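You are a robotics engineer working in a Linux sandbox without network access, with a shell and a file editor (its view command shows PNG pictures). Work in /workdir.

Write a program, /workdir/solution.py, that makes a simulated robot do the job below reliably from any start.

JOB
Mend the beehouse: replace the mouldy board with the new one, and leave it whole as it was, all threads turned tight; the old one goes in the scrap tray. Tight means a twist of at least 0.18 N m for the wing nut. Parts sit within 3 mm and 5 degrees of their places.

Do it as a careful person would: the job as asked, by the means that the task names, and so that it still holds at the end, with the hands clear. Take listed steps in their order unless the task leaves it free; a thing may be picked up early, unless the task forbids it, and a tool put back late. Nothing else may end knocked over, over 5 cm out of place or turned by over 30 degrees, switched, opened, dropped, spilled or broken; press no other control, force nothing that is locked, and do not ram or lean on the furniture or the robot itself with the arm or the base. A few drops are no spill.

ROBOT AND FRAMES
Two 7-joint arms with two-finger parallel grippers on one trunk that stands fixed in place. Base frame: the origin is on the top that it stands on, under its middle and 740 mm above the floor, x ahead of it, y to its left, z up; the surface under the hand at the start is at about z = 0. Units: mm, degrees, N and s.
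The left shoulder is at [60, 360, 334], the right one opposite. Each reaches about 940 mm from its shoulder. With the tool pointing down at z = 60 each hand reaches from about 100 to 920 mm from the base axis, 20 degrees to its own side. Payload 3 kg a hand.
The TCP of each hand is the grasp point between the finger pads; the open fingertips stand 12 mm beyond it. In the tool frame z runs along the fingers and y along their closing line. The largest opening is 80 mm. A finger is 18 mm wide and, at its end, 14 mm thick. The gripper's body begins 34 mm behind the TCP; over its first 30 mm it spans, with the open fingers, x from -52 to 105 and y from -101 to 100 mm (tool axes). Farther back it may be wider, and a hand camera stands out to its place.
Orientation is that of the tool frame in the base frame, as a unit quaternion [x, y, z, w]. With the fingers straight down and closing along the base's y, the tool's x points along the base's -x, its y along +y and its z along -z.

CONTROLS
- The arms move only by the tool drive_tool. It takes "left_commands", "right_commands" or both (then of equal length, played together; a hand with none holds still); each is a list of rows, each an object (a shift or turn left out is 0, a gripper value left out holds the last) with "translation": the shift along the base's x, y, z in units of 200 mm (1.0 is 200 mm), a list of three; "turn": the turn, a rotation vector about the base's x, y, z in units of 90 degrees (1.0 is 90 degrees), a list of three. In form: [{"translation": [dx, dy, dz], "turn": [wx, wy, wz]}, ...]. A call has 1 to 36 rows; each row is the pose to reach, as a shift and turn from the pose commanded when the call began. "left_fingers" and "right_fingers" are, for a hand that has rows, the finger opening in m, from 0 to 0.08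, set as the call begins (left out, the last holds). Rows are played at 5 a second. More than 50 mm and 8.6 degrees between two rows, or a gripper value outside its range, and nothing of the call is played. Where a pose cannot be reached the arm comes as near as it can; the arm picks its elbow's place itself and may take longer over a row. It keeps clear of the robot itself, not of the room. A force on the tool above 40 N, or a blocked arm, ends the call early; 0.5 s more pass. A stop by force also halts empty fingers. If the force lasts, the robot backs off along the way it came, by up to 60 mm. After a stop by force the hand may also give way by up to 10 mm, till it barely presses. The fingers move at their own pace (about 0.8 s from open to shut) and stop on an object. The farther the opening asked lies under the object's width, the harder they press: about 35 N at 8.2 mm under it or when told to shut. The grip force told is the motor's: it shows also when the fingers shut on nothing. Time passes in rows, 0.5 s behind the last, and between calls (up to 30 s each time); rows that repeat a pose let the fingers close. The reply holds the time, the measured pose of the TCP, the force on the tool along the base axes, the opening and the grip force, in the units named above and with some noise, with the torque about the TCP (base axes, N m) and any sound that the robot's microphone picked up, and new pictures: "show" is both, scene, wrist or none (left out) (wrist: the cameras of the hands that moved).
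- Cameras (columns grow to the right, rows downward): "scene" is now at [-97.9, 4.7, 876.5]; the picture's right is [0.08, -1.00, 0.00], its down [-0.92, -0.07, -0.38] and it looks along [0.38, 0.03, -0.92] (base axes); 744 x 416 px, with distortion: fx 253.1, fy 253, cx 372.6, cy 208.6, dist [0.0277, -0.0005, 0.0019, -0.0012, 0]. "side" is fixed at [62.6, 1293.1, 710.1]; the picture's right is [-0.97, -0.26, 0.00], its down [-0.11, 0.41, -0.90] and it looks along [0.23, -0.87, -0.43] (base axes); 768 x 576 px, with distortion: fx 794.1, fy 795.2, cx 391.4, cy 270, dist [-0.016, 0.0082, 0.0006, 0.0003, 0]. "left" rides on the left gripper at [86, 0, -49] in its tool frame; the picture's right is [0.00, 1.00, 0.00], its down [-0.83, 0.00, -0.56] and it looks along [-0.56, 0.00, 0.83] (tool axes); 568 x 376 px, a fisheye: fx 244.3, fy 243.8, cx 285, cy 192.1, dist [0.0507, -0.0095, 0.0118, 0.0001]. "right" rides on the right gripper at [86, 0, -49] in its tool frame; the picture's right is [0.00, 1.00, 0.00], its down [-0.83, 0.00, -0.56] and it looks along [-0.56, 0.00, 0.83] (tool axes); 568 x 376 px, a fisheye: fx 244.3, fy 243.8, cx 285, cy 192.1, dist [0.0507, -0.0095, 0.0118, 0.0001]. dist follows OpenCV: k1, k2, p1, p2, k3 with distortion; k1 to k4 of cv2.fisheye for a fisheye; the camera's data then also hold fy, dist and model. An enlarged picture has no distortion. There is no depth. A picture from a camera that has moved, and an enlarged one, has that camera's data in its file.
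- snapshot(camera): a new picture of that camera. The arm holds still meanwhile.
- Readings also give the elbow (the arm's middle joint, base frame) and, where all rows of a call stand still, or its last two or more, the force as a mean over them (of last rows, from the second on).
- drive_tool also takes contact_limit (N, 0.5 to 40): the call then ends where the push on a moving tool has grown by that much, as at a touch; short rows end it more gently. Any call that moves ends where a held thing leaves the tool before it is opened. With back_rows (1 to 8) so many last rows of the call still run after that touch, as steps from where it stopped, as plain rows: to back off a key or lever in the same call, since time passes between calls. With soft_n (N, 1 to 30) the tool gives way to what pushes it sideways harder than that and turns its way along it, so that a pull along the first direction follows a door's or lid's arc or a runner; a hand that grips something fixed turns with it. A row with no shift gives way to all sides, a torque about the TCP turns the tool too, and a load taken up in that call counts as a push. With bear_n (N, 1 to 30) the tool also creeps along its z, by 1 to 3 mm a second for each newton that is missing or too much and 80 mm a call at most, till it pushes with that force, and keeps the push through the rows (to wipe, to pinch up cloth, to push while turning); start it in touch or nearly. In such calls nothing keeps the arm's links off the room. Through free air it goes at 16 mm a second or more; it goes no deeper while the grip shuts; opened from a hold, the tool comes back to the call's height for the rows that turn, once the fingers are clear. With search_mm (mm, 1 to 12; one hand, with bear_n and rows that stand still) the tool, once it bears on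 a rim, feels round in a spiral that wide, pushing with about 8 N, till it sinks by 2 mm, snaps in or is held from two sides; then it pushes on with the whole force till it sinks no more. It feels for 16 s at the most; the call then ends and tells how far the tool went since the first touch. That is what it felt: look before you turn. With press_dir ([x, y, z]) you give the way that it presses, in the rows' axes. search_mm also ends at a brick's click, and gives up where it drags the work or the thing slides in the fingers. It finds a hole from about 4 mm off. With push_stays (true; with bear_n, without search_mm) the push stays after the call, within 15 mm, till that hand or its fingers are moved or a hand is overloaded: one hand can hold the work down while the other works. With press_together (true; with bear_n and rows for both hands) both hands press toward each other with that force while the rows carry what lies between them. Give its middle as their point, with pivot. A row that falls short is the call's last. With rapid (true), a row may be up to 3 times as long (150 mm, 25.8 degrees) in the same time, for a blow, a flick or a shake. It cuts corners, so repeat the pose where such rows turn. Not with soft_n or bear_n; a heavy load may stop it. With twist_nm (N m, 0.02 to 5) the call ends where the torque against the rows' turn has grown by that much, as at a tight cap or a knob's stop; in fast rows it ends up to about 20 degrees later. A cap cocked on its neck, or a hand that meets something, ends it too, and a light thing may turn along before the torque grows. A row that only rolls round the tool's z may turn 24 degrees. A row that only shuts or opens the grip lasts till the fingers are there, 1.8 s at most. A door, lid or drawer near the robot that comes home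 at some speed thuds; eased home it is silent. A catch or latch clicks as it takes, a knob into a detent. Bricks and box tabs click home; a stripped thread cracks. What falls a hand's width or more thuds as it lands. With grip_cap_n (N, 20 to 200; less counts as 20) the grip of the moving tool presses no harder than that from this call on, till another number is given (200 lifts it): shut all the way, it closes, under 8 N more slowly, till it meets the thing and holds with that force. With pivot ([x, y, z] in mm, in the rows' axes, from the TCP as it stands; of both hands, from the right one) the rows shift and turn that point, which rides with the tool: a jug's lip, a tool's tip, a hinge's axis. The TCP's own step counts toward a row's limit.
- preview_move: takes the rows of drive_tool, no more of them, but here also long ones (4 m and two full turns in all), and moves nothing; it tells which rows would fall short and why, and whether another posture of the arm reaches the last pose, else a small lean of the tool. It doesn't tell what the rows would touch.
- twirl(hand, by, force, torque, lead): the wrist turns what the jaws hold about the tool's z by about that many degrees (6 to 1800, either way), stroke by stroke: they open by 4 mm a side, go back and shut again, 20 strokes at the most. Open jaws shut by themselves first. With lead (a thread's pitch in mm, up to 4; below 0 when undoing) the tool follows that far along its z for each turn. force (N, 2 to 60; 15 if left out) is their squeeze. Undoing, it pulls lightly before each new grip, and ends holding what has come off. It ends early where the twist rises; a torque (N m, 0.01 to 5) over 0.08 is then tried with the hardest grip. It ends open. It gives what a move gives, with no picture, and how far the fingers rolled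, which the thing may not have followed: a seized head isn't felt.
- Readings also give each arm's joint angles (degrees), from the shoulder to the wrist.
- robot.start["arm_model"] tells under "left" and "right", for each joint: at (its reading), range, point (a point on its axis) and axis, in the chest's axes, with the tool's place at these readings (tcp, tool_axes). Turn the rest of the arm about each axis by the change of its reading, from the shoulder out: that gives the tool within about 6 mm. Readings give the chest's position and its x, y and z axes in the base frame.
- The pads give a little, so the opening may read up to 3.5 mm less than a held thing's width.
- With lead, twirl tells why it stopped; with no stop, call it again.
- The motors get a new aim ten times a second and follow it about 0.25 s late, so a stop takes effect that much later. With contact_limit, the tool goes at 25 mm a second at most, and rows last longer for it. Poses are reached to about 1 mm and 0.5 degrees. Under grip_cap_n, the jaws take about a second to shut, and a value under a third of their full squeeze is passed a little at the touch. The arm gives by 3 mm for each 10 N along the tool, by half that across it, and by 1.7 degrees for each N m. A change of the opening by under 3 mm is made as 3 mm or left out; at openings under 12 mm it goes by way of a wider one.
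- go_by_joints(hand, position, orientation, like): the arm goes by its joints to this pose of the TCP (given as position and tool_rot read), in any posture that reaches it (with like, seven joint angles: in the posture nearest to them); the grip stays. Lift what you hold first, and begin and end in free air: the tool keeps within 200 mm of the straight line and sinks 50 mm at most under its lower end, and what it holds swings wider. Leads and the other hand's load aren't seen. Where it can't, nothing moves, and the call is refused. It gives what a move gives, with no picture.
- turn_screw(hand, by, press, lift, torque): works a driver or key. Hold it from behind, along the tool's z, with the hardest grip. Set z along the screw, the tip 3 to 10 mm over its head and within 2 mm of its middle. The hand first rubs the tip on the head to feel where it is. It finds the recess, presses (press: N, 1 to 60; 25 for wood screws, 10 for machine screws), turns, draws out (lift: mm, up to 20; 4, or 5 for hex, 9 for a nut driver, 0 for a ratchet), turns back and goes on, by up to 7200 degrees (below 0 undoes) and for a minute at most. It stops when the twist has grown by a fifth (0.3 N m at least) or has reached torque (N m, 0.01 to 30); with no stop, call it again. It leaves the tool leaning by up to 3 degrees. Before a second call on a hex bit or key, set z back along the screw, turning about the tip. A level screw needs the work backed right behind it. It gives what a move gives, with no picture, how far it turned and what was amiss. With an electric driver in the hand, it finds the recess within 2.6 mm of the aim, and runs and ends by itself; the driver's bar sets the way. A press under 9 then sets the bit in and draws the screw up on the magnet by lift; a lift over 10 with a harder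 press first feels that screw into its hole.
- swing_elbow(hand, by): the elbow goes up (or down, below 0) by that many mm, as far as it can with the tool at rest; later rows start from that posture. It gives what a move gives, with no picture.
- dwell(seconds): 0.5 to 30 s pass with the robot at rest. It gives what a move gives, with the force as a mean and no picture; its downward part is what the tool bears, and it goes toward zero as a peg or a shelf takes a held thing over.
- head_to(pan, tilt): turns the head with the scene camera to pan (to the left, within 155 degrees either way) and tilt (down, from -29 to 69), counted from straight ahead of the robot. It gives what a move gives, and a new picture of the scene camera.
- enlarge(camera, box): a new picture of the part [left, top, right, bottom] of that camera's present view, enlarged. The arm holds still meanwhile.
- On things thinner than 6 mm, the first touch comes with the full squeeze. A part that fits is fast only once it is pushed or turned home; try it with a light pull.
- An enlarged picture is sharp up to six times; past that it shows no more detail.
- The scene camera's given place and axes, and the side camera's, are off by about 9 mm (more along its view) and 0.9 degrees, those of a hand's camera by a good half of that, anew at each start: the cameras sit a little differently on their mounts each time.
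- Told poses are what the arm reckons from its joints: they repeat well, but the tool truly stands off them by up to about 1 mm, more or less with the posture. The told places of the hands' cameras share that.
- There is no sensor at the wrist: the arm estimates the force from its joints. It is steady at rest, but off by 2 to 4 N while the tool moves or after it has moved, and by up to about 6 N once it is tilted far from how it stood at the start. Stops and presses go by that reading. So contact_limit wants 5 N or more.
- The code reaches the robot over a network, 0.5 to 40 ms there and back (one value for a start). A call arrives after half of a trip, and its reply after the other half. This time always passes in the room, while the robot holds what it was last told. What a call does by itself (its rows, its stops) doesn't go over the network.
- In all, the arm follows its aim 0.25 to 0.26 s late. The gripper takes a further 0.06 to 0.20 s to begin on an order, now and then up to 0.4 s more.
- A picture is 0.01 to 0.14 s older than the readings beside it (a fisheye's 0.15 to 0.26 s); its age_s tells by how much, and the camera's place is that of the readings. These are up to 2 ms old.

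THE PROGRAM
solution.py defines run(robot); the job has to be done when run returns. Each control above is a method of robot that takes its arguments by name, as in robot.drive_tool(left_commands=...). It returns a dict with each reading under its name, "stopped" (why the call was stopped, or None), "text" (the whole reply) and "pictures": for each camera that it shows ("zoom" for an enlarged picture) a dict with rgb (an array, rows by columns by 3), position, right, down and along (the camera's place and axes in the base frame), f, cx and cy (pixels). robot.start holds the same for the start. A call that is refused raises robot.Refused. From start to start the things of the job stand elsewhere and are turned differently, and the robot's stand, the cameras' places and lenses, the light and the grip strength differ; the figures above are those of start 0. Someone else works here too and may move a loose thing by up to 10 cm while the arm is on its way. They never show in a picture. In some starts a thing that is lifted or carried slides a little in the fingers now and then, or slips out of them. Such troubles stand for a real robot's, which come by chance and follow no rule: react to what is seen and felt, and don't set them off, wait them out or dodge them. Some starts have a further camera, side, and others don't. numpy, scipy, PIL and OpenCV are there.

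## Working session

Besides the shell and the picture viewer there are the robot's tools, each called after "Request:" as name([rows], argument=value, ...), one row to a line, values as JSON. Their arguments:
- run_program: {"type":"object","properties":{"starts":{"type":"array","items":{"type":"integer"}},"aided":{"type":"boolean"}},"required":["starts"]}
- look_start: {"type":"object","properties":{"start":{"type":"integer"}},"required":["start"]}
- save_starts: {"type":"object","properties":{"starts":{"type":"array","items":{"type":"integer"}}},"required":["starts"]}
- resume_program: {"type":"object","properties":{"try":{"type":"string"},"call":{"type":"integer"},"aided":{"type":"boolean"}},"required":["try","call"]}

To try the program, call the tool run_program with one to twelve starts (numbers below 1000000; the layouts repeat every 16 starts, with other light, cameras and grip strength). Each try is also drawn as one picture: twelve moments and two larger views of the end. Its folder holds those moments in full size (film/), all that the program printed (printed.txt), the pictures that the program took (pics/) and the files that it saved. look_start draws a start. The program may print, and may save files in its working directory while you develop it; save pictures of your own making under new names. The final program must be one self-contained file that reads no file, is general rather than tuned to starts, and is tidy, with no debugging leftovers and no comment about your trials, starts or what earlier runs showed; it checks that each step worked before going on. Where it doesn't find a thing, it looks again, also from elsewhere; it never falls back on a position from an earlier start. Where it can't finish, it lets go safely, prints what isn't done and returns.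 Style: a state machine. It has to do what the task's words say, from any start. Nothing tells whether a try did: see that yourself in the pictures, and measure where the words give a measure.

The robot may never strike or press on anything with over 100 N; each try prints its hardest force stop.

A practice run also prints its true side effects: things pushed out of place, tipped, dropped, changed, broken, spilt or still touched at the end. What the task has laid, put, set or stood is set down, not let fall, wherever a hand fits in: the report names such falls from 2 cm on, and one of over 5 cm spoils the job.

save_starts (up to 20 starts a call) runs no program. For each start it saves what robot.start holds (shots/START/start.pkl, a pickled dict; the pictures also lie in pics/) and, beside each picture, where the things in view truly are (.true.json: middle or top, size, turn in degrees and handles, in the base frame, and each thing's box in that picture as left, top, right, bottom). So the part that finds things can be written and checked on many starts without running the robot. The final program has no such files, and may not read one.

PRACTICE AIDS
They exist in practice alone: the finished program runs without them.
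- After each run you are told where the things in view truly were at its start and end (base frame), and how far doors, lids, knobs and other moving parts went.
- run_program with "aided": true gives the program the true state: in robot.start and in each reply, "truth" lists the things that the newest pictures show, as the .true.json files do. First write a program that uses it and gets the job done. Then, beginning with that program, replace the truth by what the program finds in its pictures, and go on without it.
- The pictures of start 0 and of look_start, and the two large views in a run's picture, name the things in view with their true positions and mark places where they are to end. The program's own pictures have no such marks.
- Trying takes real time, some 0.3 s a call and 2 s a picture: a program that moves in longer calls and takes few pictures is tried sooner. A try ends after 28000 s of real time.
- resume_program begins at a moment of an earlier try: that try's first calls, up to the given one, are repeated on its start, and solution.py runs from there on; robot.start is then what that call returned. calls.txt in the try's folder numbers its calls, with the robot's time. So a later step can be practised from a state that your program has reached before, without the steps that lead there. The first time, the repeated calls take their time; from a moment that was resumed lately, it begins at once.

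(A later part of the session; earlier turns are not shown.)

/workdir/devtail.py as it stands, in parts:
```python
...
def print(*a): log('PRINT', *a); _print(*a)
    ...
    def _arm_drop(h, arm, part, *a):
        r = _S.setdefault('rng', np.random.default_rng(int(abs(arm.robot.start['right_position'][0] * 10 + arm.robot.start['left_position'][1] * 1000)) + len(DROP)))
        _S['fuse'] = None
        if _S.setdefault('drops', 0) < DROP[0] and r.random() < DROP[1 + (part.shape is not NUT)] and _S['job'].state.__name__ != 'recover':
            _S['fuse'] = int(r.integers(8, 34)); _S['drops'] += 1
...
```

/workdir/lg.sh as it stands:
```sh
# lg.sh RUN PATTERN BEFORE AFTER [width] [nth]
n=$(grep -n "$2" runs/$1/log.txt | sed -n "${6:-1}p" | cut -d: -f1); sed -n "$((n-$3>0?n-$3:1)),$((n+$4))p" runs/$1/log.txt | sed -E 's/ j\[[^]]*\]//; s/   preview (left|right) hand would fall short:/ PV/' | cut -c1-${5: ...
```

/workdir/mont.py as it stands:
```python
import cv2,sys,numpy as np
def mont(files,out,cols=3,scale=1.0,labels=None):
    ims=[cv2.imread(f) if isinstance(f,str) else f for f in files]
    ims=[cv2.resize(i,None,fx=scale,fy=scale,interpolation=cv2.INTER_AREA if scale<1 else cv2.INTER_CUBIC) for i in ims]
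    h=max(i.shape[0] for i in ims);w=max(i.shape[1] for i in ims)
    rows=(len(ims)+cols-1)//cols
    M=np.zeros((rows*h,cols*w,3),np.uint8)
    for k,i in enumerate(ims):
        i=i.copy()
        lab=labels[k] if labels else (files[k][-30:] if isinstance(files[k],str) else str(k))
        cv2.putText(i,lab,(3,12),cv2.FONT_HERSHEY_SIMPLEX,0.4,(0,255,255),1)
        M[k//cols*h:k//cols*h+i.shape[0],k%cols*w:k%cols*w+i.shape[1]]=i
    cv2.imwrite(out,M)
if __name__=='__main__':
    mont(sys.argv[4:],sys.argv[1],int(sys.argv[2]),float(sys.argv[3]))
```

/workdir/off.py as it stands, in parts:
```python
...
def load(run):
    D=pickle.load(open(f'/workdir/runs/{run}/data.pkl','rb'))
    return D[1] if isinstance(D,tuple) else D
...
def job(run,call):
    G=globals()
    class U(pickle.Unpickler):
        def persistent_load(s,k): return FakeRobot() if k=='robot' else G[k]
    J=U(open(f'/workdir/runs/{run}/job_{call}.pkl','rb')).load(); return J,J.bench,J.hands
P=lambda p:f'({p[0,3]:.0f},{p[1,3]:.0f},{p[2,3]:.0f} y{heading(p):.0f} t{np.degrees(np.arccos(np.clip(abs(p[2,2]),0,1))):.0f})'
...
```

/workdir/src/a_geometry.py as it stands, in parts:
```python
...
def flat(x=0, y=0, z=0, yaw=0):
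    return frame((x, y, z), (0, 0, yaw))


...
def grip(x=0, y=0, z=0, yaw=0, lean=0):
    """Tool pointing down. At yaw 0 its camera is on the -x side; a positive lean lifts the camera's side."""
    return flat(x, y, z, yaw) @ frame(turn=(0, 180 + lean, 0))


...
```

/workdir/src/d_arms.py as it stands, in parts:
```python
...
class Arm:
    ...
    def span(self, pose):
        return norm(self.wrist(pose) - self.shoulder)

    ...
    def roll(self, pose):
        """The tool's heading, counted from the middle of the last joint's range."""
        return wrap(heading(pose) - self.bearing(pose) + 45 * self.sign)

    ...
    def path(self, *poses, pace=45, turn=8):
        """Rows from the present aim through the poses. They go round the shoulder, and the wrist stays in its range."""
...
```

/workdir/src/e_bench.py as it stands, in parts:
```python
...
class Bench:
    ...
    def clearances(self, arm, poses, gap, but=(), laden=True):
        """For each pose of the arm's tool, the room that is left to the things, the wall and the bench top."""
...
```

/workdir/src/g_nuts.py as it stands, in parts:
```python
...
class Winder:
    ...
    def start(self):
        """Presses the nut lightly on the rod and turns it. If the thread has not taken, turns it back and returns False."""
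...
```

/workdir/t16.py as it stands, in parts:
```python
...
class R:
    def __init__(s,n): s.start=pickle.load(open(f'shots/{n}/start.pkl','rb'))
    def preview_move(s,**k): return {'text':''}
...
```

Request:
run_program(starts=[32,33,34,35,36,37,38,39,40,41,42,43], aided=true)

```text
start 32: the program ran to its end; ended at 994 s after 638 calls; force stops 0; side effects: none; picture: runs/024_start32/film.png
truly, at the start (base frame, mm): blue nest board middle [285.0, 170.0, 30.0], turned -90.0 degrees; white nest board middle [285.0, 170.0, 46.0], turned -90.0 degrees; red nest board middle [285.0, 170.0, 62.0], turned -90.0 degrees; new board middle [267.0, 373.0, 8.0], turned -178.0 degrees; green nest board middle [285.0, 170.0, 94.0], turned -90.0 degrees; orange nest board middle [285.0, 170.0, 110.0], turned -90.0 degrees; nest roof middle [285.0, 170.0, 133.0], turned -90.0 degrees; wing nut middle [240.0, 170.0, 158.0], turned -90.0 degrees; wing nut middle [330.0, 170.0, 158.0], turned -90.0 degrees; mouldy board middle [285.0, 170.0, 78.0], turned -90.0 degrees; scrap tray top [208.0, -84.0, 4.0], turned -75.0 degrees; leaflet middle [600.0, 98.0, 133.0], turned -88.0 degrees
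truly, at the end (base frame, mm): blue nest board middle [286.0, 170.0, 30.0], turned -90.0 degrees; white nest board middle [286.0, 170.0, 45.0], turned -90.0 degrees; red nest board middle [286.0, 170.0, 61.0], turned -90.0 degrees; new board middle [286.0, 170.0, 77.0], turned -90.0 degrees; green nest board middle [287.0, 170.0, 93.0], turned -90.0 degrees; orange nest board middle [286.0, 170.0, 109.0], turned -90.0 degrees; nest roof middle [286.0, 170.0, 132.0], turned -90.0 degrees; wing nut middle [241.0, 170.0, 157.0], turned 27.0 degrees; wing nut middle [331.0, 170.0, 157.0], turned -77.0 degrees; mouldy board middle [207.0, -84.0, 12.0], turned 105.0 degrees; scrap tray top [208.0, -84.0, 4.0], turned -75.0 degrees
The near wing nut bears 0.51 N m.
The far wing nut bears 0.68 N m.
Done.

start 33: the program ran to its end; ended at 939 s after 617 calls; force stops 0; side effects: none; picture: runs/024_start33/film.png
truly, at the start (base frame, mm): blue nest board middle [235.0, 170.0, 30.0], turned -90.0 degrees; white nest board middle [235.0, 170.0, 46.0], turned -90.0 degrees; red nest board middle [235.0, 170.0, 62.0], turned -90.0 degrees; new board middle [359.0, 345.0, 8.0], turned 76.0 degrees; green nest board middle [235.0, 170.0, 94.0], turned -90.0 degrees; orange nest board middle [235.0, 170.0, 110.0], turned -90.0 degrees; nest roof middle [235.0, 170.0, 133.0], turned -90.0 degrees; wing nut middle [190.0, 170.0, 158.0], turned -90.0 degrees; wing nut middle [280.0, 170.0, 158.0], turned -90.0 degrees; mouldy board middle [235.0, 170.0, 78.0], turned -90.0 degrees; scrap tray top [295.0, -125.0, 4.0], turned -122.0 degrees; leaflet middle [583.0, 154.0, 133.0], turned -90.0 degrees; slate foot middle [235.0, 170.0, 81.0], turned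 -90.0 degrees; scrap tray middle [295.0, -125.0, 14.0], turned -122.0 degrees
truly, at the end (base frame, mm): blue nest board middle [235.0, 169.0, 30.0], turned -90.0 degrees; white nest board middle [235.0, 169.0, 45.0], turned -90.0 degrees; red nest board middle [235.0, 169.0, 61.0], turned -90.0 degrees; new board middle [235.0, 169.0, 77.0], turned -90.0 degrees; green nest board middle [235.0, 169.0, 93.0], turned -90.0 degrees; orange nest board middle [236.0, 170.0, 109.0], turned -90.0 degrees; nest roof middle [235.0, 170.0, 132.0], turned -90.0 degrees; wing nut middle [190.0, 169.0, 157.0], turned 23.0 degrees; wing nut middle [280.0, 169.0, 157.0], turned -72.0 degrees; mouldy board middle [293.0, -124.0, 12.0], turned 58.0 degrees; scrap tray top [295.0, -125.0, 4.0], turned -122.0 degrees
The near wing nut bears 0.51 N m.
The far wing nut bears 0.59 N m.
Done.

start 34: the program ran to its end; ended at 976 s after 667 calls; force stops 0; side effects: none; picture: runs/024_start34/film.png
truly, at the start (base frame, mm): blue nest board middle [285.0, 120.0, 30.0], turned -90.0 degrees; white nest board middle [285.0, 120.0, 46.0], turned -90.0 degrees; red nest board middle [285.0, 120.0, 62.0], turned -90.0 degrees; new board middle [319.0, 343.0, 8.0], turned -78.0 degrees; green nest board middle [285.0, 120.0, 94.0], turned -90.0 degrees; orange nest board middle [285.0, 120.0, 110.0], turned -90.0 degrees; nest roof middle [285.0, 120.0, 133.0], turned -90.0 degrees; wing nut middle [240.0, 120.0, 158.0], turned -90.0 degrees; wing nut middle [330.0, 120.0, 158.0], turned -90.0 degrees; mouldy board middle [285.0, 120.0, 78.0], turned -90.0 degrees; scrap tray top [204.0, -145.0, 4.0], turned -94.0 degrees; leaflet middle [577.0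, 0.0, 133.0], turned -88.0 degrees
truly, at the end (base frame, mm): blue nest board middle [284.0, 119.0, 30.0], turned -90.0 degrees; white nest board middle [284.0, 119.0, 45.0], turned -90.0 degrees; red nest board middle [284.0, 119.0, 61.0], turned -90.0 degrees; new board middle [285.0, 120.0, 77.0], turned -90.0 degrees; green nest board middle [285.0, 120.0, 93.0], turned -90.0 degrees; orange nest board middle [285.0, 119.0, 109.0], turned -90.0 degrees; nest roof middle [285.0, 119.0, 132.0], turned -91.0 degrees; wing nut middle [239.0, 119.0, 157.0], turned 22.0 degrees; wing nut middle [329.0, 119.0, 157.0], turned -70.0 degrees; mouldy board middle [201.0, -144.0, 12.0], turned 85.0 degrees; scrap tray top [204.0, -145.0, 4.0], turned -94.0 degrees
Mishap: the right hand cannot get at the near wing nut
The near wing nut bears 0.54 N m.
The far wing nut bears 0.77 N m.
Done.

start 35: the program ran to its end; ended at 931 s after 554 calls; force stops 0; side effects: none; picture: runs/024_start35/film.png
truly, at the start (base frame, mm): blue nest board middle [285.0, 120.0, 30.0], turned -90.0 degrees; white nest board middle [285.0, 120.0, 46.0], turned -90.0 degrees; red nest board middle [285.0, 120.0, 62.0], turned -90.0 degrees; new board middle [279.0, 360.0, 8.0], turned 136.0 degrees; green nest board middle [285.0, 120.0, 94.0], turned -90.0 degrees; orange nest board middle [285.0, 120.0, 110.0], turned -90.0 degrees; nest roof middle [285.0, 120.0, 133.0], turned -90.0 degrees; wing nut middle [240.0, 120.0, 158.0], turned -90.0 degrees; wing nut middle [330.0, 120.0, 158.0], turned -90.0 degrees; mouldy board middle [285.0, 120.0, 78.0], turned -90.0 degrees; scrap tray top [278.0, -190.0, 4.0], turned -58.0 degrees; leaflet middle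 [604.0, 224.0, 133.0], turned -91.0 degrees; slate foot middle [285.0, 120.0, 81.0], turned -90.0 degrees
truly, at the end (base frame, mm): blue nest board middle [285.0, 118.0, 30.0], turned -92.0 degrees; white nest board middle [285.0, 118.0, 46.0], turned -92.0 degrees; red nest board middle [285.0, 118.0, 62.0], turned -92.0 degrees; new board middle [284.0, 117.0, 78.0], turned -92.0 degrees; green nest board middle [284.0, 117.0, 94.0], turned -92.0 degrees; orange nest board middle [285.0, 118.0, 110.0], turned -92.0 degrees; nest roof middle [284.0, 118.0, 132.0], turned -92.0 degrees; wing nut middle [240.0, 120.0, 157.0], turned -160.0 degrees; wing nut middle [288.0, -78.0, 7.0], turned 168.0 degrees; mouldy board middle [279.0, -189.0, 12.0], turned -57.0 degrees; scrap tray top [278.0, -190.0, 4.0], turned -58.0 degrees
Mishap: the right hand was stopped in row 6 (right hand): the held thing left the tool; the commanded pose is now the measured one
Mishap: the new board does not go on the rods as it is held
The near wing nut bears 0.63 N m.
Mishap: the right hand was stopped in row 8 (right hand): the held thing left the tool; the commanded pose is now the measured one
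Mishap: the right hand was stopped in row 35 (right hand): the held thing left the tool; the commanded pose is now the measured one
Mishap: no hand can get at the far wing nut
Mishap: no hand can get at the far wing nut
Mishap: no hand can get at the far wing nut
Not done: the far wing nut is not known to be tight

start 36: the program ran to its end; ended at 1001 s after 664 calls; force stops 0; side effects: none; picture: runs/024_start36/film.png
truly, at the start (base frame, mm): blue nest board middle [285.0, 120.0, 30.0], turned -90.0 degrees; white nest board middle [285.0, 120.0, 46.0], turned -90.0 degrees; red nest board middle [285.0, 120.0, 62.0], turned -90.0 degrees; new board middle [218.0, 496.0, 8.0], turned -48.0 degrees; green nest board middle [285.0, 120.0, 94.0], turned -90.0 degrees; orange nest board middle [285.0, 120.0, 110.0], turned -90.0 degrees; nest roof middle [285.0, 120.0, 133.0], turned -90.0 degrees; wing nut middle [240.0, 120.0, 158.0], turned -90.0 degrees; wing nut middle [330.0, 120.0, 158.0], turned -90.0 degrees; mouldy board middle [285.0, 120.0, 78.0], turned -90.0 degrees; scrap tray top [211.0, -167.0, 4.0], turned -107.0 degrees; leaflet middle [572.0, 89.0, 133.0], turned -79.0 degrees
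truly, at the end (base frame, mm): blue nest board middle [286.0, 120.0, 30.0], turned -90.0 degrees; white nest board middle [286.0, 120.0, 45.0], turned -90.0 degrees; red nest board middle [287.0, 120.0, 61.0], turned -90.0 degrees; new board middle [286.0, 120.0, 77.0], turned -90.0 degrees; green nest board middle [287.0, 120.0, 93.0], turned -91.0 degrees; orange nest board middle [286.0, 120.0, 109.0], turned -91.0 degrees; nest roof middle [287.0, 119.0, 132.0], turned -90.0 degrees; wing nut middle [241.0, 119.0, 157.0], turned 18.0 degrees; wing nut middle [331.0, 120.0, 157.0], turned -75.0 degrees; mouldy board middle [211.0, -163.0, 12.0], turned 74.0 degrees; scrap tray top [213.0, -160.0, 4.0], turned -107.0 degrees
Mishap: the board 5 does not go on the rods as it is held
The near wing nut bears 0.51 N m.
The far wing nut bears 0.61 N m.
Done.

start 37: the program ran to its end; ended at 976 s after 633 calls; force stops 0; side effects: none; picture: runs/024_start37/film.png
truly, at the start (base frame, mm): blue nest board middle [285.0, 170.0, 30.0], turned -90.0 degrees; white nest board middle [285.0, 170.0, 46.0], turned -90.0 degrees; red nest board middle [285.0, 170.0, 62.0], turned -90.0 degrees; new board middle [354.0, 325.0, 8.0], turned 56.0 degrees; green nest board middle [285.0, 170.0, 94.0], turned -90.0 degrees; orange nest board middle [285.0, 170.0, 110.0], turned -90.0 degrees; nest roof middle [285.0, 170.0, 133.0], turned -90.0 degrees; wing nut middle [240.0, 170.0, 158.0], turned -90.0 degrees; wing nut middle [330.0, 170.0, 158.0], turned -90.0 degrees; mouldy board middle [285.0, 170.0, 78.0], turned -90.0 degrees; scrap tray top [257.0, -72.0, 4.0], turned -75.0 degrees; leaflet middle [570.0, 48.0, 133.0], turned -84.0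 degrees; slate foot middle [285.0, 170.0, 81.0], turned -90.0 degrees
truly, at the end (base frame, mm): blue nest board middle [286.0, 169.0, 30.0], turned -90.0 degrees; white nest board middle [286.0, 169.0, 45.0], turned -90.0 degrees; red nest board middle [286.0, 169.0, 61.0], turned -90.0 degrees; new board middle [286.0, 169.0, 77.0], turned -90.0 degrees; green nest board middle [287.0, 169.0, 93.0], turned -90.0 degrees; orange nest board middle [287.0, 169.0, 109.0], turned -90.0 degrees; nest roof middle [286.0, 169.0, 132.0], turned -90.0 degrees; wing nut middle [241.0, 169.0, 157.0], turned 16.0 degrees; wing nut middle [331.0, 169.0, 157.0], turned -66.0 degrees; mouldy board middle [259.0, -72.0, 12.0], turned -74.0 degrees; scrap tray top [257.0, -72.0, 4.0], turned -75.0 degrees
The near wing nut bears 0.52 N m.
The far wing nut bears 0.64 N m.
Done.

start 38: the program ran to its end; ended at 919 s after 611 calls; force stops 0; side effects: none; picture: runs/024_start38/film.png
truly, at the start (base frame, mm): blue nest board middle [285.0, 120.0, 30.0], turned -90.0 degrees; white nest board middle [285.0, 120.0, 46.0], turned -90.0 degrees; red nest board middle [285.0, 120.0, 62.0], turned -90.0 degrees; new board middle [298.0, 359.0, 8.0], turned 52.0 degrees; green nest board middle [285.0, 120.0, 94.0], turned -90.0 degrees; orange nest board middle [285.0, 120.0, 110.0], turned -90.0 degrees; nest roof middle [285.0, 120.0, 133.0], turned -90.0 degrees; wing nut middle [240.0, 120.0, 158.0], turned -90.0 degrees; wing nut middle [330.0, 120.0, 158.0], turned -90.0 degrees; mouldy board middle [285.0, 120.0, 78.0], turned -90.0 degrees; scrap tray top [329.0, -289.0, 4.0], turned -81.0 degrees; leaflet middle [504.0, 89.0, 133.0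], turned -89.0 degrees; scrap tray middle [329.0, -289.0, 14.0], turned -81.0 degrees
truly, at the end (base frame, mm): blue nest board middle [284.0, 120.0, 30.0], turned -90.0 degrees; white nest board middle [284.0, 120.0, 45.0], turned -90.0 degrees; red nest board middle [284.0, 119.0, 61.0], turned -90.0 degrees; new board middle [285.0, 120.0, 77.0], turned -90.0 degrees; green nest board middle [285.0, 120.0, 93.0], turned -90.0 degrees; orange nest board middle [284.0, 120.0, 109.0], turned -90.0 degrees; nest roof middle [284.0, 120.0, 132.0], turned -90.0 degrees; wing nut middle [239.0, 120.0, 157.0], turned 23.0 degrees; wing nut middle [329.0, 120.0, 157.0], turned -74.0 degrees; mouldy board middle [330.0, -287.0, 12.0], turned -81.0 degrees; scrap tray top [329.0, -289.0, 4.0], turned -81.0 degrees
The near wing nut bears 0.59 N m.
The far wing nut bears 0.50 N m.
Done.

start 39: the program ran to its end; ended at 7 s after 3 calls; force stops 0; side effects: none; picture: runs/024_start39/film.png
truly, at the start (base frame, mm): blue nest board middle [285.0, 170.0, 30.0], turned -90.0 degrees; white nest board middle [285.0, 170.0, 46.0], turned -90.0 degrees; red nest board middle [285.0, 170.0, 62.0], turned -90.0 degrees; new board middle [271.0, 435.0, 8.0], turned 126.0 degrees; green nest board middle [285.0, 170.0, 94.0], turned -90.0 degrees; orange nest board middle [285.0, 170.0, 110.0], turned -90.0 degrees; nest roof middle [285.0, 170.0, 133.0], turned -90.0 degrees; wing nut middle [240.0, 170.0, 158.0], turned -90.0 degrees; wing nut middle [330.0, 170.0, 158.0], turned -90.0 degrees; mouldy board middle [285.0, 170.0, 78.0], turned -90.0 degrees; scrap tray top [318.0, -216.0, 4.0], turned -74.0 degrees; leaflet middle [577.0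, 78.0, 133.0], turned -85.0 degrees; slate foot middle [285.0, 170.0, 81.0], turned -90.0 degrees
truly, at the end (base frame, mm): blue nest board middle [285.0, 170.0, 30.0], turned -90.0 degrees; white nest board middle [285.0, 170.0, 46.0], turned -90.0 degrees; red nest board middle [285.0, 170.0, 62.0], turned -90.0 degrees; new board middle [271.0, 435.0, 8.0], turned 126.0 degrees; green nest board middle [285.0, 170.0, 94.0], turned -90.0 degrees; orange nest board middle [285.0, 170.0, 110.0], turned -90.0 degrees; nest roof middle [285.0, 170.0, 133.0], turned -90.0 degrees; wing nut middle [240.0, 170.0, 158.0], turned -90.0 degrees; wing nut middle [330.0, 170.0, 158.0], turned -90.0 degrees; mouldy board middle [285.0, 170.0, 78.0], turned -90.0 degrees; scrap tray top [318.0, -216.0, 4.0], turned -74.0 degrees; leaflet middle [577.0, 78.0, 133.0], turned -85.0 degrees
Mishap: the right hand has no free way
Mishap: the right hand has no free way
Mishap: the right hand has no free way
Mishap: the right hand has no free way
Mishap: the right hand has no free way
Mishap: the right hand has no free way
Mishap: the right hand has no free way
Not done: the near wing nut is not known to be tight; the far wing nut is not known to be tight; the mouldy board is not replaced

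start 40: the program ran to its end; ended at 1028 s after 657 calls; force stops 0; side effects: none; picture: runs/024_start40/film.png
truly, at the start (base frame, mm): blue nest board middle [235.0, 170.0, 30.0], turned -90.0 degrees; white nest board middle [235.0, 170.0, 46.0], turned -90.0 degrees; red nest board middle [235.0, 170.0, 62.0], turned -90.0 degrees; new board middle [409.0, 387.0, 8.0], turned 143.0 degrees; green nest board middle [235.0, 170.0, 94.0], turned -90.0 degrees; orange nest board middle [235.0, 170.0, 110.0], turned -90.0 degrees; nest roof middle [235.0, 170.0, 133.0], turned -90.0 degrees; wing nut middle [190.0, 170.0, 158.0], turned -90.0 degrees; wing nut middle [280.0, 170.0, 158.0], turned -90.0 degrees; mouldy board middle [235.0, 170.0, 78.0], turned -90.0 degrees; scrap tray top [229.0, -183.0, 4.0], turned -113.0 degrees; leaflet middle [555.0, 70.0, 133.0], turned -84.0 degrees; slate foot middle [235.0, 170.0, 81.0], turned -90.0 degrees
truly, at the end (base frame, mm): blue nest board middle [235.0, 170.0, 30.0], turned -91.0 degrees; white nest board middle [235.0, 170.0, 45.0], turned -91.0 degrees; red nest board middle [235.0, 170.0, 61.0], turned -91.0 degrees; new board middle [235.0, 171.0, 77.0], turned -91.0 degrees; green nest board middle [235.0, 171.0, 93.0], turned -91.0 degrees; orange nest board middle [235.0, 170.0, 109.0], turned -91.0 degrees; nest roof middle [235.0, 170.0, 132.0], turned -90.0 degrees; wing nut middle [190.0, 171.0, 157.0], turned 17.0 degrees; wing nut middle [280.0, 169.0, 157.0], turned -73.0 degrees; mouldy board middle [229.0, -180.0, 12.0], turned 67.0 degrees; scrap tray top [232.0, -178.0, 4.0], turned -113.0 degrees
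Mishap: the board 5 does not go on the rods as it is held
The near wing nut bears 0.61 N m.
The far wing nut bears 0.55 N m.
Done.

start 41: the program ran to its end; ended at 959 s after 628 calls; force stops 0; side effects: none; picture: runs/024_start41/film.png
truly, at the start (base frame, mm): blue nest board middle [235.0, 70.0, 30.0], turned -90.0 degrees; white nest board middle [235.0, 70.0, 46.0], turned -90.0 degrees; red nest board middle [235.0, 70.0, 62.0], turned -90.0 degrees; new board middle [104.0, 195.0, 8.0], turned 92.0 degrees; green nest board middle [235.0, 70.0, 94.0], turned -90.0 degrees; orange nest board middle [235.0, 70.0, 110.0], turned -90.0 degrees; nest roof middle [235.0, 70.0, 133.0], turned -90.0 degrees; wing nut middle [190.0, 70.0, 158.0], turned -90.0 degrees; wing nut middle [280.0, 70.0, 158.0], turned -90.0 degrees; mouldy board middle [235.0, 70.0, 78.0], turned -90.0 degrees; scrap tray top [383.0, -301.0, 4.0], turned -52.0 degrees; leaflet middle [528.0, 94.0, 133.0], turned -74.0 degrees; scrap tray middle [383.0, -301.0, 14.0], turned -52.0 degrees
truly, at the end (base frame, mm): blue nest board middle [235.0, 69.0, 30.0], turned -90.0 degrees; white nest board middle [235.0, 69.0, 45.0], turned -90.0 degrees; red nest board middle [235.0, 69.0, 61.0], turned -90.0 degrees; new board middle [235.0, 69.0, 77.0], turned -90.0 degrees; green nest board middle [235.0, 70.0, 93.0], turned -90.0 degrees; orange nest board middle [236.0, 69.0, 109.0], turned -90.0 degrees; nest roof middle [236.0, 69.0, 132.0], turned -90.0 degrees; wing nut middle [190.0, 70.0, 157.0], turned -166.0 degrees; wing nut middle [280.0, 69.0, 157.0], turned -82.0 degrees; mouldy board middle [384.0, -300.0, 12.0], turned -51.0 degrees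; scrap tray top [383.0, -301.0, 4.0], turned -52.0 degrees
The near wing nut bears 0.61 N m.
The far wing nut bears 0.55 N m.
Done.

start 42: the program ran to its end; ended at 1070 s after 692 calls; force stops 1, the hardest at 40 N; side effects: none; picture: runs/024_start42/film.png
truly, at the start (base frame, mm): blue nest board middle [285.0, 120.0, 30.0], turned -90.0 degrees; white nest board middle [285.0, 120.0, 46.0], turned -90.0 degrees; red nest board middle [285.0, 120.0, 62.0], turned -90.0 degrees; new board middle [228.0, 275.0, 8.0], turned 131.0 degrees; green nest board middle [285.0, 120.0, 94.0], turned -90.0 degrees; orange nest board middle [285.0, 120.0, 110.0], turned -90.0 degrees; nest roof middle [285.0, 120.0, 133.0], turned -90.0 degrees; wing nut middle [240.0, 120.0, 158.0], turned -90.0 degrees; wing nut middle [330.0, 120.0, 158.0], turned -90.0 degrees; mouldy board middle [285.0, 120.0, 78.0], turned -90.0 degrees; scrap tray top [334.0, -250.0, 4.0], turned -119.0 degrees; leaflet middle [611.0, 217.0, 133.0], turned -102.0 degrees
truly, at the end (base frame, mm): blue nest board middle [285.0, 119.0, 30.0], turned -90.0 degrees; white nest board middle [285.0, 119.0, 45.0], turned -90.0 degrees; red nest board middle [285.0, 119.0, 61.0], turned -90.0 degrees; new board middle [285.0, 119.0, 77.0], turned -90.0 degrees; green nest board middle [286.0, 120.0, 93.0], turned -90.0 degrees; orange nest board middle [286.0, 120.0, 109.0], turned -90.0 degrees; nest roof middle [285.0, 120.0, 132.0], turned -90.0 degrees; wing nut middle [240.0, 119.0, 157.0], turned 22.0 degrees; wing nut middle [330.0, 119.0, 157.0], turned -73.0 degrees; mouldy board middle [333.0, -248.0, 12.0], turned 61.0 degrees; scrap tray top [334.0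, -250.0, 4.0], turned -119.0 degrees
The near wing nut bears 0.64 N m.
Mishap: the right hand cannot get at the far wing nut
Mishap: the left hand was stopped in row 1 (left hand): the force on the tool passed its limit at 40 N (the readings are from after the stop); the commanded pose is now the measured one
The far wing nut bears 0.73 N m.
Done.

start 43: the program ran to its end; ended at 964 s after 628 calls; force stops 0; side effects: none; picture: runs/024_start43/film.png
truly, at the start (base frame, mm): blue nest board middle [285.0, 220.0, 30.0], turned -90.0 degrees; white nest board middle [285.0, 220.0, 46.0], turned -90.0 degrees; red nest board middle [285.0, 220.0, 62.0], turned -90.0 degrees; new board middle [357.0, 373.0, 8.0], turned -75.0 degrees; green nest board middle [285.0, 220.0, 94.0], turned -90.0 degrees; orange nest board middle [285.0, 220.0, 110.0], turned -90.0 degrees; nest roof middle [285.0, 220.0, 133.0], turned -90.0 degrees; wing nut middle [240.0, 220.0, 158.0], turned -90.0 degrees; wing nut middle [330.0, 220.0, 158.0], turned -90.0 degrees; mouldy board middle [285.0, 220.0, 78.0], turned -90.0 degrees; scrap tray top [309.0, -180.0, 4.0], turned -67.0 degrees; leaflet middle [596.0, 206.0, 133.0], turned -94.0 degrees
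truly, at the end (base frame, mm): blue nest board middle [285.0, 219.0, 30.0], turned -90.0 degrees; white nest board middle [285.0, 219.0, 45.0], turned -90.0 degrees; red nest board middle [285.0, 219.0, 61.0], turned -90.0 degrees; new board middle [285.0, 219.0, 77.0], turned -90.0 degrees; green nest board middle [286.0, 219.0, 93.0], turned -90.0 degrees; orange nest board middle [286.0, 220.0, 109.0], turned -90.0 degrees; nest roof middle [286.0, 220.0, 132.0], turned -90.0 degrees; wing nut middle [240.0, 219.0, 157.0], turned 22.0 degrees; wing nut middle [330.0, 219.0, 157.0], turned -73.0 degrees; mouldy board middle [311.0, -179.0, 12.0], turned -67.0 degrees; scrap tray top [309.0, -180.0, 4.0], turned -67.0 degrees
The near wing nut bears 0.58 N m.
The far wing nut bears 0.63 N m.
Done.
```

```bash
cd /workdir
head -20 runs/024_start39/log.txt | cut -c1-420; echo; ./lg.sh 024_start42 "cannot get at" 14 50 190 1
```

```text
== survey at call 0
> find beehouse
#2 4.0 l n15 [381.0 818.5 519.9] 55 F[1 -0 0] T-0.08 g80.0 j[-28 1 -28 90 0 89 -0]  
#3 fold [50.5, -3.9, -102.8, 89.7, -3.8, 89.5, 2.7]
PRINT Mishap: the right hand has no free way
== recover at call 3
> clear right
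== survey at call 3
> find beehouse
PRINT Mishap: the right hand has no free way
== recover at call 3
> clear right
== survey at call 3
> find beehouse
PRINT Mishap: the right hand has no free way
== recover at call 3
> clear right
== survey at call 3
> find beehouse
PRINT Mishap: the right hand has no free way

   track beehouse True 0.86 [285.1 119.5 0.0 -0.3] err[0.1 0.5 -70.0 -0.3] tilt0
#433 713.0 r n2 [240.2 119.7 163.1] 171 F[-1 1 -1] T0.80 g13.7  
   look 118 #434
   track beehouse True 0.84 [285.2 119.7 0.0 -0.4] err[0.2 0.7 -70.0 -0.4] tilt0
#435 715.7 r n6 [240.3 119.8 208.4] 170 F[-0 1 -2] T-0.05 g45.8  
   look 119 #436
PRINT The near wing nut bears 0.64 N m.
== fasten at call 436
> seize right far wing nut 
#439 720.0 r n12 [316.1 295.3 58.7] 167 F[0 -0 0] T0.11 g45.8  
   look 120 #440
   track far wing nut False 0.00 [315.5 295.4 0.0 167.0] err[-10.5 59.4 0.0 -14.0] tilt0
   seek [321.0 235.0 0.0 5.0] 0.81
   track far wing nut True 0.93 [325.6 235.9 0.0 -178.7] err[-0.4 -0.1 0.0 0.3] tilt0
PRINT Mishap: the right hand cannot get at the far wing nut
== recover at call 440
> clear right
#441 726.7 r n21 [315.5 295.1 230.4] 167 F[0 0 -2] T0.03 g57.8  
> trace far wing nut
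> locate far wing nut
#443 730.5 r n15 [345.7 281.2 330.5] 66 F[-0 0 -2] T0.02 g79.8  
   look 121 #444
   patches [325.7 235.8]
#446 733.4 r n9 [325.9 235.6 229.7] 11 F[-0 1 0] T0.00 g79.8  
   look 122 #447
   look 123 #448
#450 737.5 r n15 [325.4 236.2 230.4] 111 F[1 1 -1] T0.01 g79.8  
   look 124 #451
   look 125 #452
#454 741.5 r n15 [325.8 235.2 230.0] -149 F[0 1 -1] T0.10 g79.8  
   look 126 #455
   look 127 #456
   outline 3 [325.1 236.2 3.4 1.2] tilt3 0.76
   track far wing nut False 0.51 [325.1 236.2 0.0 1.2] err[-0.9 0.2 0.0 0.2] tilt0
   PIN far wing nut True [325.1 236.2 0.0 1.2] tilt0 err[-0.9 0.2 0.0 0.2] tilt0
== fasten at call 456
> relay far wing nut
#458 757.8 r n31 [299.7 -599.8 519.5] -0 F[-0 -0 -2] T0.24 g79.8  
#459 fold [-44.4, 0.9, -10.6, 89.7, -0.1, 89.4, -0.2]
> seize left far wing nut 
#462 770.0 l n27 [324.7 236.2 56.8] -71 F[1 2 -0] T-0.08 g46.4  
   look 128 #463
   track far wing nut True 0.79 [326.3 235.6 0.0 1.1] err[0.3 -0.4 0.0 0.1] tilt0
#464 771.6 l n2 [326.2 235.5 35.3] -71 F[-0 1 0] T0.00 g46.4  
#465 773.2 l n5 [325.2 235.9 12.8] -71 F[-0 2 3] T-0.01 g46.4  
#466 774.0 l n2 [326.4 235.9 13.1] -71 F[1 2 -1] T-0.04 g33.8 row 1 (left passed its limit at 40 N (the readings 
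PRINT Mishap: the left hand was stopped in row 1 (left hand): the force on the tool passed its limit at 40 N (the readings are from after the stop); the commanded pose is now the measured on
== recover at call 466
> clear left
#467 781.4 l n25 [325.8 236.1 229.9] -71 F[-2 2 1] T-0.07 g46.0  
== fasten at call 467
> relay far wing nut
> seize left far wing nut 
#470 786.0 l n11 [325.5 235.8 57.4] -71 F[0 1 1] T-0.13 g46.0  
   look 129 #471
   track far wing nut True 0.88 [326.1 236.1 0.0 -0.7] err[0.1 0.1 0.0 0.3] tilt0
#472 787.3 l n2 [326.9 236.4 34.7] -73 F[1 1 -0] T-0.11 g46.0  
#473 789.2 l n5 [326.1 236.3 12.8] -73 F[0 2 -0] T-0.07 g46.0 row 5 (left changed by as much as was asked; the c 
#474 791.0 l n2 [326.7 235.9 12.8] -73 F[1 2 -1] T-0.08 g34.2  
#475 793.2 l n8 [326.5 235.5 57.5] -73 F[-1 3 -0] T-0.12 g34.2  
   look 130 #476
   hold far wing nut [-0.1 -0.1 12.8] err[0.5 -0.7 -0.3 0.3] tilt0
> bring left 
#478 802.6 l n28 [269.8 -94.8 58.0] -177 F[1 2 -0] T-0.01 g34.2  
   look 131 #479
```

```bash
cd /workdir; ./lg.sh 024_start34 "cannot get at" 14 30 260 1
```

```text
#269 483.7 r n12 [286.1 119.6 149.4] -1 F[-1 -1 2] T0.03 g23.6 row 12 (right changed by as much as was asked; the 
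   lower 0.8
#270 485.8 r n6 [286.4 119.2 194.4] -1 F[-1 -0 -1] T-0.04 g59.7  
   look 55 #271
   track beehouse True 0.94 [285.5 119.2 0.0 -1.5] err[0.5 0.2 -70.0 -1.5] tilt0
   fit [ 0.1 -0.   0.7] [-0.   0.1 -0. ] 0.86
== restack at call 271
== fasten at call 271
> seize right near wing nut 
#274 493.7 r n17 [270.3 -34.3 59.4] 74 F[1 1 0] T0.13 g45.6  
   look 56 #275
   track near wing nut False 0.00 [270.0 -34.7 0.0 -106.3] err[-50.0 -55.7 0.0 -7.3] tilt0
   seek [324.0 34.0 0.0 70.0] 0.75
   track near wing nut True 0.61 [330.7 35.7 0.0 -118.4] err[10.7 14.7 0.0 -19.4] tilt0
PRINT Mishap: the right hand cannot get at the near wing nut
== recover at call 275
> clear right
#276 499.6 r n21 [269.8 -34.0 229.5] 74 F[1 -1 -1] T-0.02 g57.6  
> trace near wing nut
> locate near wing nut
#278 501.5 r n6 [357.6 77.0 329.4] 56 F[-1 1 -2] T0.04 g79.6  
   look 57 #279
   patches [321.   22.3]
#281 504.6 r n10 [321.4 22.4 231.1] 0 F[1 1 0] T0.11 g79.6  
   look 58 #282
   look 59 #283
#285 508.6 r n15 [321.1 21.9 229.3] 101 F[1 -2 0] T-0.03 g79.6  
   look 60 #286
   look 61 #287
#289 512.6 r n15 [320.8 22.6 230.0] -159 F[1 1 -0] T0.05 g79.6  
   look 62 #290
   look 63 #291
   outline 3 [318.3 20.6 5.1 80.0] tilt3 0.71
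   track near wing nut True 0.60 [318.2 20.9 0.0 80.4] err[-1.8 -0.1 0.0 -0.6] tilt0
   PIN near wing nut True [318.2 20.9 0.0 80.4] tilt0 err[-1.8 -0.1 0.0 -0.6] tilt0
== fasten at call 291
> relay near wing nut
> seize right near wing nut 
#294 529.2 r n23 [318.4 20.5 60.5] 105 F[0 -0 2] T0.02 g45.6  
   look 64 #295
   track near wing nut True 0.74 [320.1 21.1 0.0 80.2] err[0.1 0.1 0.0 -0.8] tilt0
#296 530.9 r n3 [322.2 14.5 38.0] 105 F[1 -0 1] T-0.05 g45.6  
#297 532.4 r n5 [320.5 21.5 16.5] 105 F[0 -2 1] T0.05 g45.6  
#298 533.7 r n2 [320.3 21.7 16.4] 105 F[1 -2 1] T0.07 g13.3  
#299 535.9 r n8 [320.4 21.3 61.6] 105 F[0 0 -1] T0.07 g13.3  
```

```bash
cd /workdir; ls runs/024_start39 runs/024_start39/*/ | head -30; python - <<'E'
from off import *
J,b,h=job('024_start39',3); a=h.right
print(P(a.aim),a.span(a.aim),a.roll(a.aim)); g=flat(*h.lookouts[a][:3,3],0)@grip(lean=20)
print(b.clearances(a,[a.aim]+a.path(g,pace=14),80))
for n in range(16):
    s=pickle.load(open(f'shots/{n}/start.pkl','rb')); print(n,s['right_position'],s['left_position'])
E
```

```text
runs/024_start39:
calls.txt
data.pkl
film
film.png
job_0.pkl
job_3.pkl
log.txt
pics
printed.txt
solution.py

runs/024_start39/film/:
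00_0s.png
01_0s.png
02_0s.png
03_7s.png
04_7s.png
05_7s.png
06_7s.png
07_7s.png
08_7s.png
09_7s.png
10_7s.png
11_7s.png

runs/024_start39/pics/:
000_left.json
000_left.png
000_right.json
(675,-39,329 y-0 t0) 638.7514488511906 -72.51780021670143
[-28.92 -18.91  -8.95   0.99  10.88  20.74  30.57  40.36  50.12  59.84  69.52  79.18  88.8   98.38 107.94 117.46 126.95 136.4  145.83 155.22 164.58 173.91 183.21 192.48 201.72 210.93 220.11
 229.26 238.39]
0 [482.4, 51.1, 424.8] [398.2, 544.1, 399.3]
1 [515.1, 78.1, 395.7] [459.0, 490.5, 363.5]
2 [484.3, -33.4, 386.4] [479.5, 346.9, 347.0]
3 [557.5, -52.1, 318.4] [517.1, 409.7, 368.3]
4 [528.5, -71.3, 320.5] [489.3, 490.0, 419.4]
5 [566.7, 1.1, 364.0] [473.3, 514.5, 417.2]
6 [555.4, -70.3, 335.3] [542.5, 338.2, 327.6]
7 [635.3, 1.8, 335.8] [458.2, 469.2, 337.9]
8 [485.2, 10.5, 407.7] [358.4, 486.1, 352.3]
9 [527.9, -220.4, 424.6] [508.3, 288.7, 339.9]
10 [563.0, -68.6, 316.3] [479.5, 316.6, 372.7]
11 [578.4, 17.8, 355.6] [436.5, 510.2, 343.7]
12 [483.0, 48.8, 403.7] [440.2, 512.0, 376.2]
13 [482.8, -47.6, 377.1] [493.2, 368.2, 322.7]
14 [550.6, 101.4, 331.8] [428.0, 459.6, 349.1]
15 [537.8, -35.2, 358.7] [447.5, 418.1, 415.4]
```

```bash
cd /workdir; grep -n -v "look \|   end" runs/024_start36/log.txt | sed -n '/== scrap/,/== restack/p' | cut -c1-170 | head -40;  ./lg.sh 024_start36 "does not go" 24 3 170 1
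```

```text
260:== scrap at call 181
261:> seize right board 4 
262:#183 370.1 r n12 [271.6 118.2 128.9] -0 F[1 2 -1] T-0.01 g68.9 j[87 16 -20 133 10 33 59]  
264:   track beehouse True 0.96 [284.7 118.4 0.0 0.0] err[-0.3 -0.6 -70.0 0.0] tilt0
265:#185 371.8 r n2 [272.1 118.6 106.3] 0 F[0 -0 -2] T0.11 g68.9 j[86 19 -19 133 12 30 57]  
266:#186 373.4 r n5 [272.1 119.0 83.7] 0 F[1 -0 0] T0.08 g68.9 j[85 22 -17 132 14 27 56]  
267:#187 374.7 r n2 [272.1 119.0 83.6] 0 F[1 -0 0] T0.08 g57.5 j[85 22 -17 132 14 27 56]  
268:#188 378.6 r n17 [272.2 118.3 196.7] 0 F[0 -1 -2] T-0.01 g57.5 j[87 7 -21 132 4 41 63]  
270:   fit [ 0.  -0.2  0.9] [-0.   0.3 -0.2] 0.91
271:   hold board 4 [-12.7  -0.2  13.1] err[-0.0 0.2 0.6 0.1] tilt0
272:> bring right  scrap tray
273:#191 386.1 r n28 [225.5 -171.0 62.7] 164 F[2 1 -1] T0.15 g57.5 j[120 -5 -76 173 -14 22 -105]  
275:   fit [ 0.1 -0.   0.1] [-0.  -0.2  0. ] 0.85
276:   hold board 4 [-12.9  -0.2  13. ] err[0.5 0.3 1.1 0.4] tilt13
277:   track scrap tray True 0.93 [209.9 -166.4 0.0 -16.2] err[-1.1 0.6 10.0 0.8] tiltNone
278:> set_down right 
279:#193 389.9 r n11 [222.8 -170.5 22.7] 164 F[2 0 -1] T0.00 g57.5 j[95 15 -27 169 63 10 -159] row 11 (right changed by as much as was asked; the 
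280:#194 391.0 r n3 [223.4 -169.8 20.5] 164 F[1 1 -0] T0.09 g57.5 j[92 16 -24 168 70 9 -164] row 3 (right changed by as much as was asked; the  
281:   lower 3.7
282:#195 393.9 r n6 [222.5 -170.6 66.1] 165 F[-2 1 -2] T0.03 g69.4 j[153 27 -84 169 57 37 -153]  
285:   track board 4 True 1.09 [211.8 -162.5 4.0 163.7] err[0.8 0.5 0.0 -0.3] tilt0
286:== scrap at call 196
287:> view_house
288:   preview right hand would fall short: row 22 (row 22: the arm would meet the robot's body; short by 6.0 mm and 4.0 degrees; another posture of the arm reaches the l
289:   preview right hand would fall short: row 13 (row 13: the arm would meet the robot's body; short by 16.0 mm and 7.0 degrees; another posture of the arm reaches the 
290:#200 403.2 r n32 [272.0 63.4 210.0] -0 F[3 -0 0] T0.00 g80.1 j[153 54 -94 136 60 68 22]  
292:   track beehouse True 0.87 [284.5 118.5 0.0 0.1] err[-0.5 -0.5 -70.0 0.1] tilt0
294:   examine board 3 False [[0.73, 0.02, 0.0]]
295:== restack at call 201
   fit [-0.1  0.1  0.6] [-0.   0.1  0. ] 0.91
== restack at call 220
> seize right board 5 
#223 442.0 r n26 [399.2 -329.0 59.5] 135 F[2 -0 -1] T0.00 g69.4  
   look 45 #224
   end 1.19
   track board 5 True 1.15 [390.1 -319.9 0.0 135.1] err[0.1 0.1 0.0 0.1] tilt0
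#225 443.4 r n2 [399.1 -328.8 36.5] 135 F[-0 -1 -1] T0.05 g69.4  
#226 444.9 r n5 [399.2 -328.7 13.9] 135 F[-1 -1 0] T0.02 g69.4  
#227 446.2 r n2 [399.0 -328.8 13.8] 135 F[-0 -1 0] T0.02 g57.5  
#228 448.3 r n8 [399.2 -329.0 58.5] 135 F[2 -2 -1] T0.11 g57.5  
   look 46 #229
   fit [-0.4 -0.2  0.8] [-0.1  0.1  0.2] 0.95
   hold board 5 [-12.3  -0.2  13.2] err[0.6 -0.1 0.3 0.0] tilt0
> thread
#231 453.3 r n19 [271.4 40.0 194.8] -0 F[1 0 -2] T0.04 g57.5  
   look 47 #232
   fit [-0.   0.  -0.1] [-0.   0.1  0. ] 0.95
   hold board 5 [-12.3  -0.1  13.3] err[-0.3 -0.2 0.4 -0.1] tilt0
   track beehouse True 0.84 [284.2 118.8 0.0 -0.3] err[-0.8 -0.2 -70.0 -0.3] tilt0
#234 456.4 r n6 [272.4 119.1 198.1] -1 F[0 0 -1] T0.18 g57.2  
   look 48 #235
   fit [-0.3 -0.  -3. ] [ 0.   2.7 -0.1] 0.96
   hold board 5 [-12.   -0.2  16.3] err[-0.2 -0.2 0.8 0.4] tilt3
PRINT Mishap: the board 5 does not go on the rods as it is held
== recover at call 235
> clear right
#236 459.1 r n7 [272.1 119.2 229.7] -1 F[-0 1 -2] T0.03 g57.2  
```

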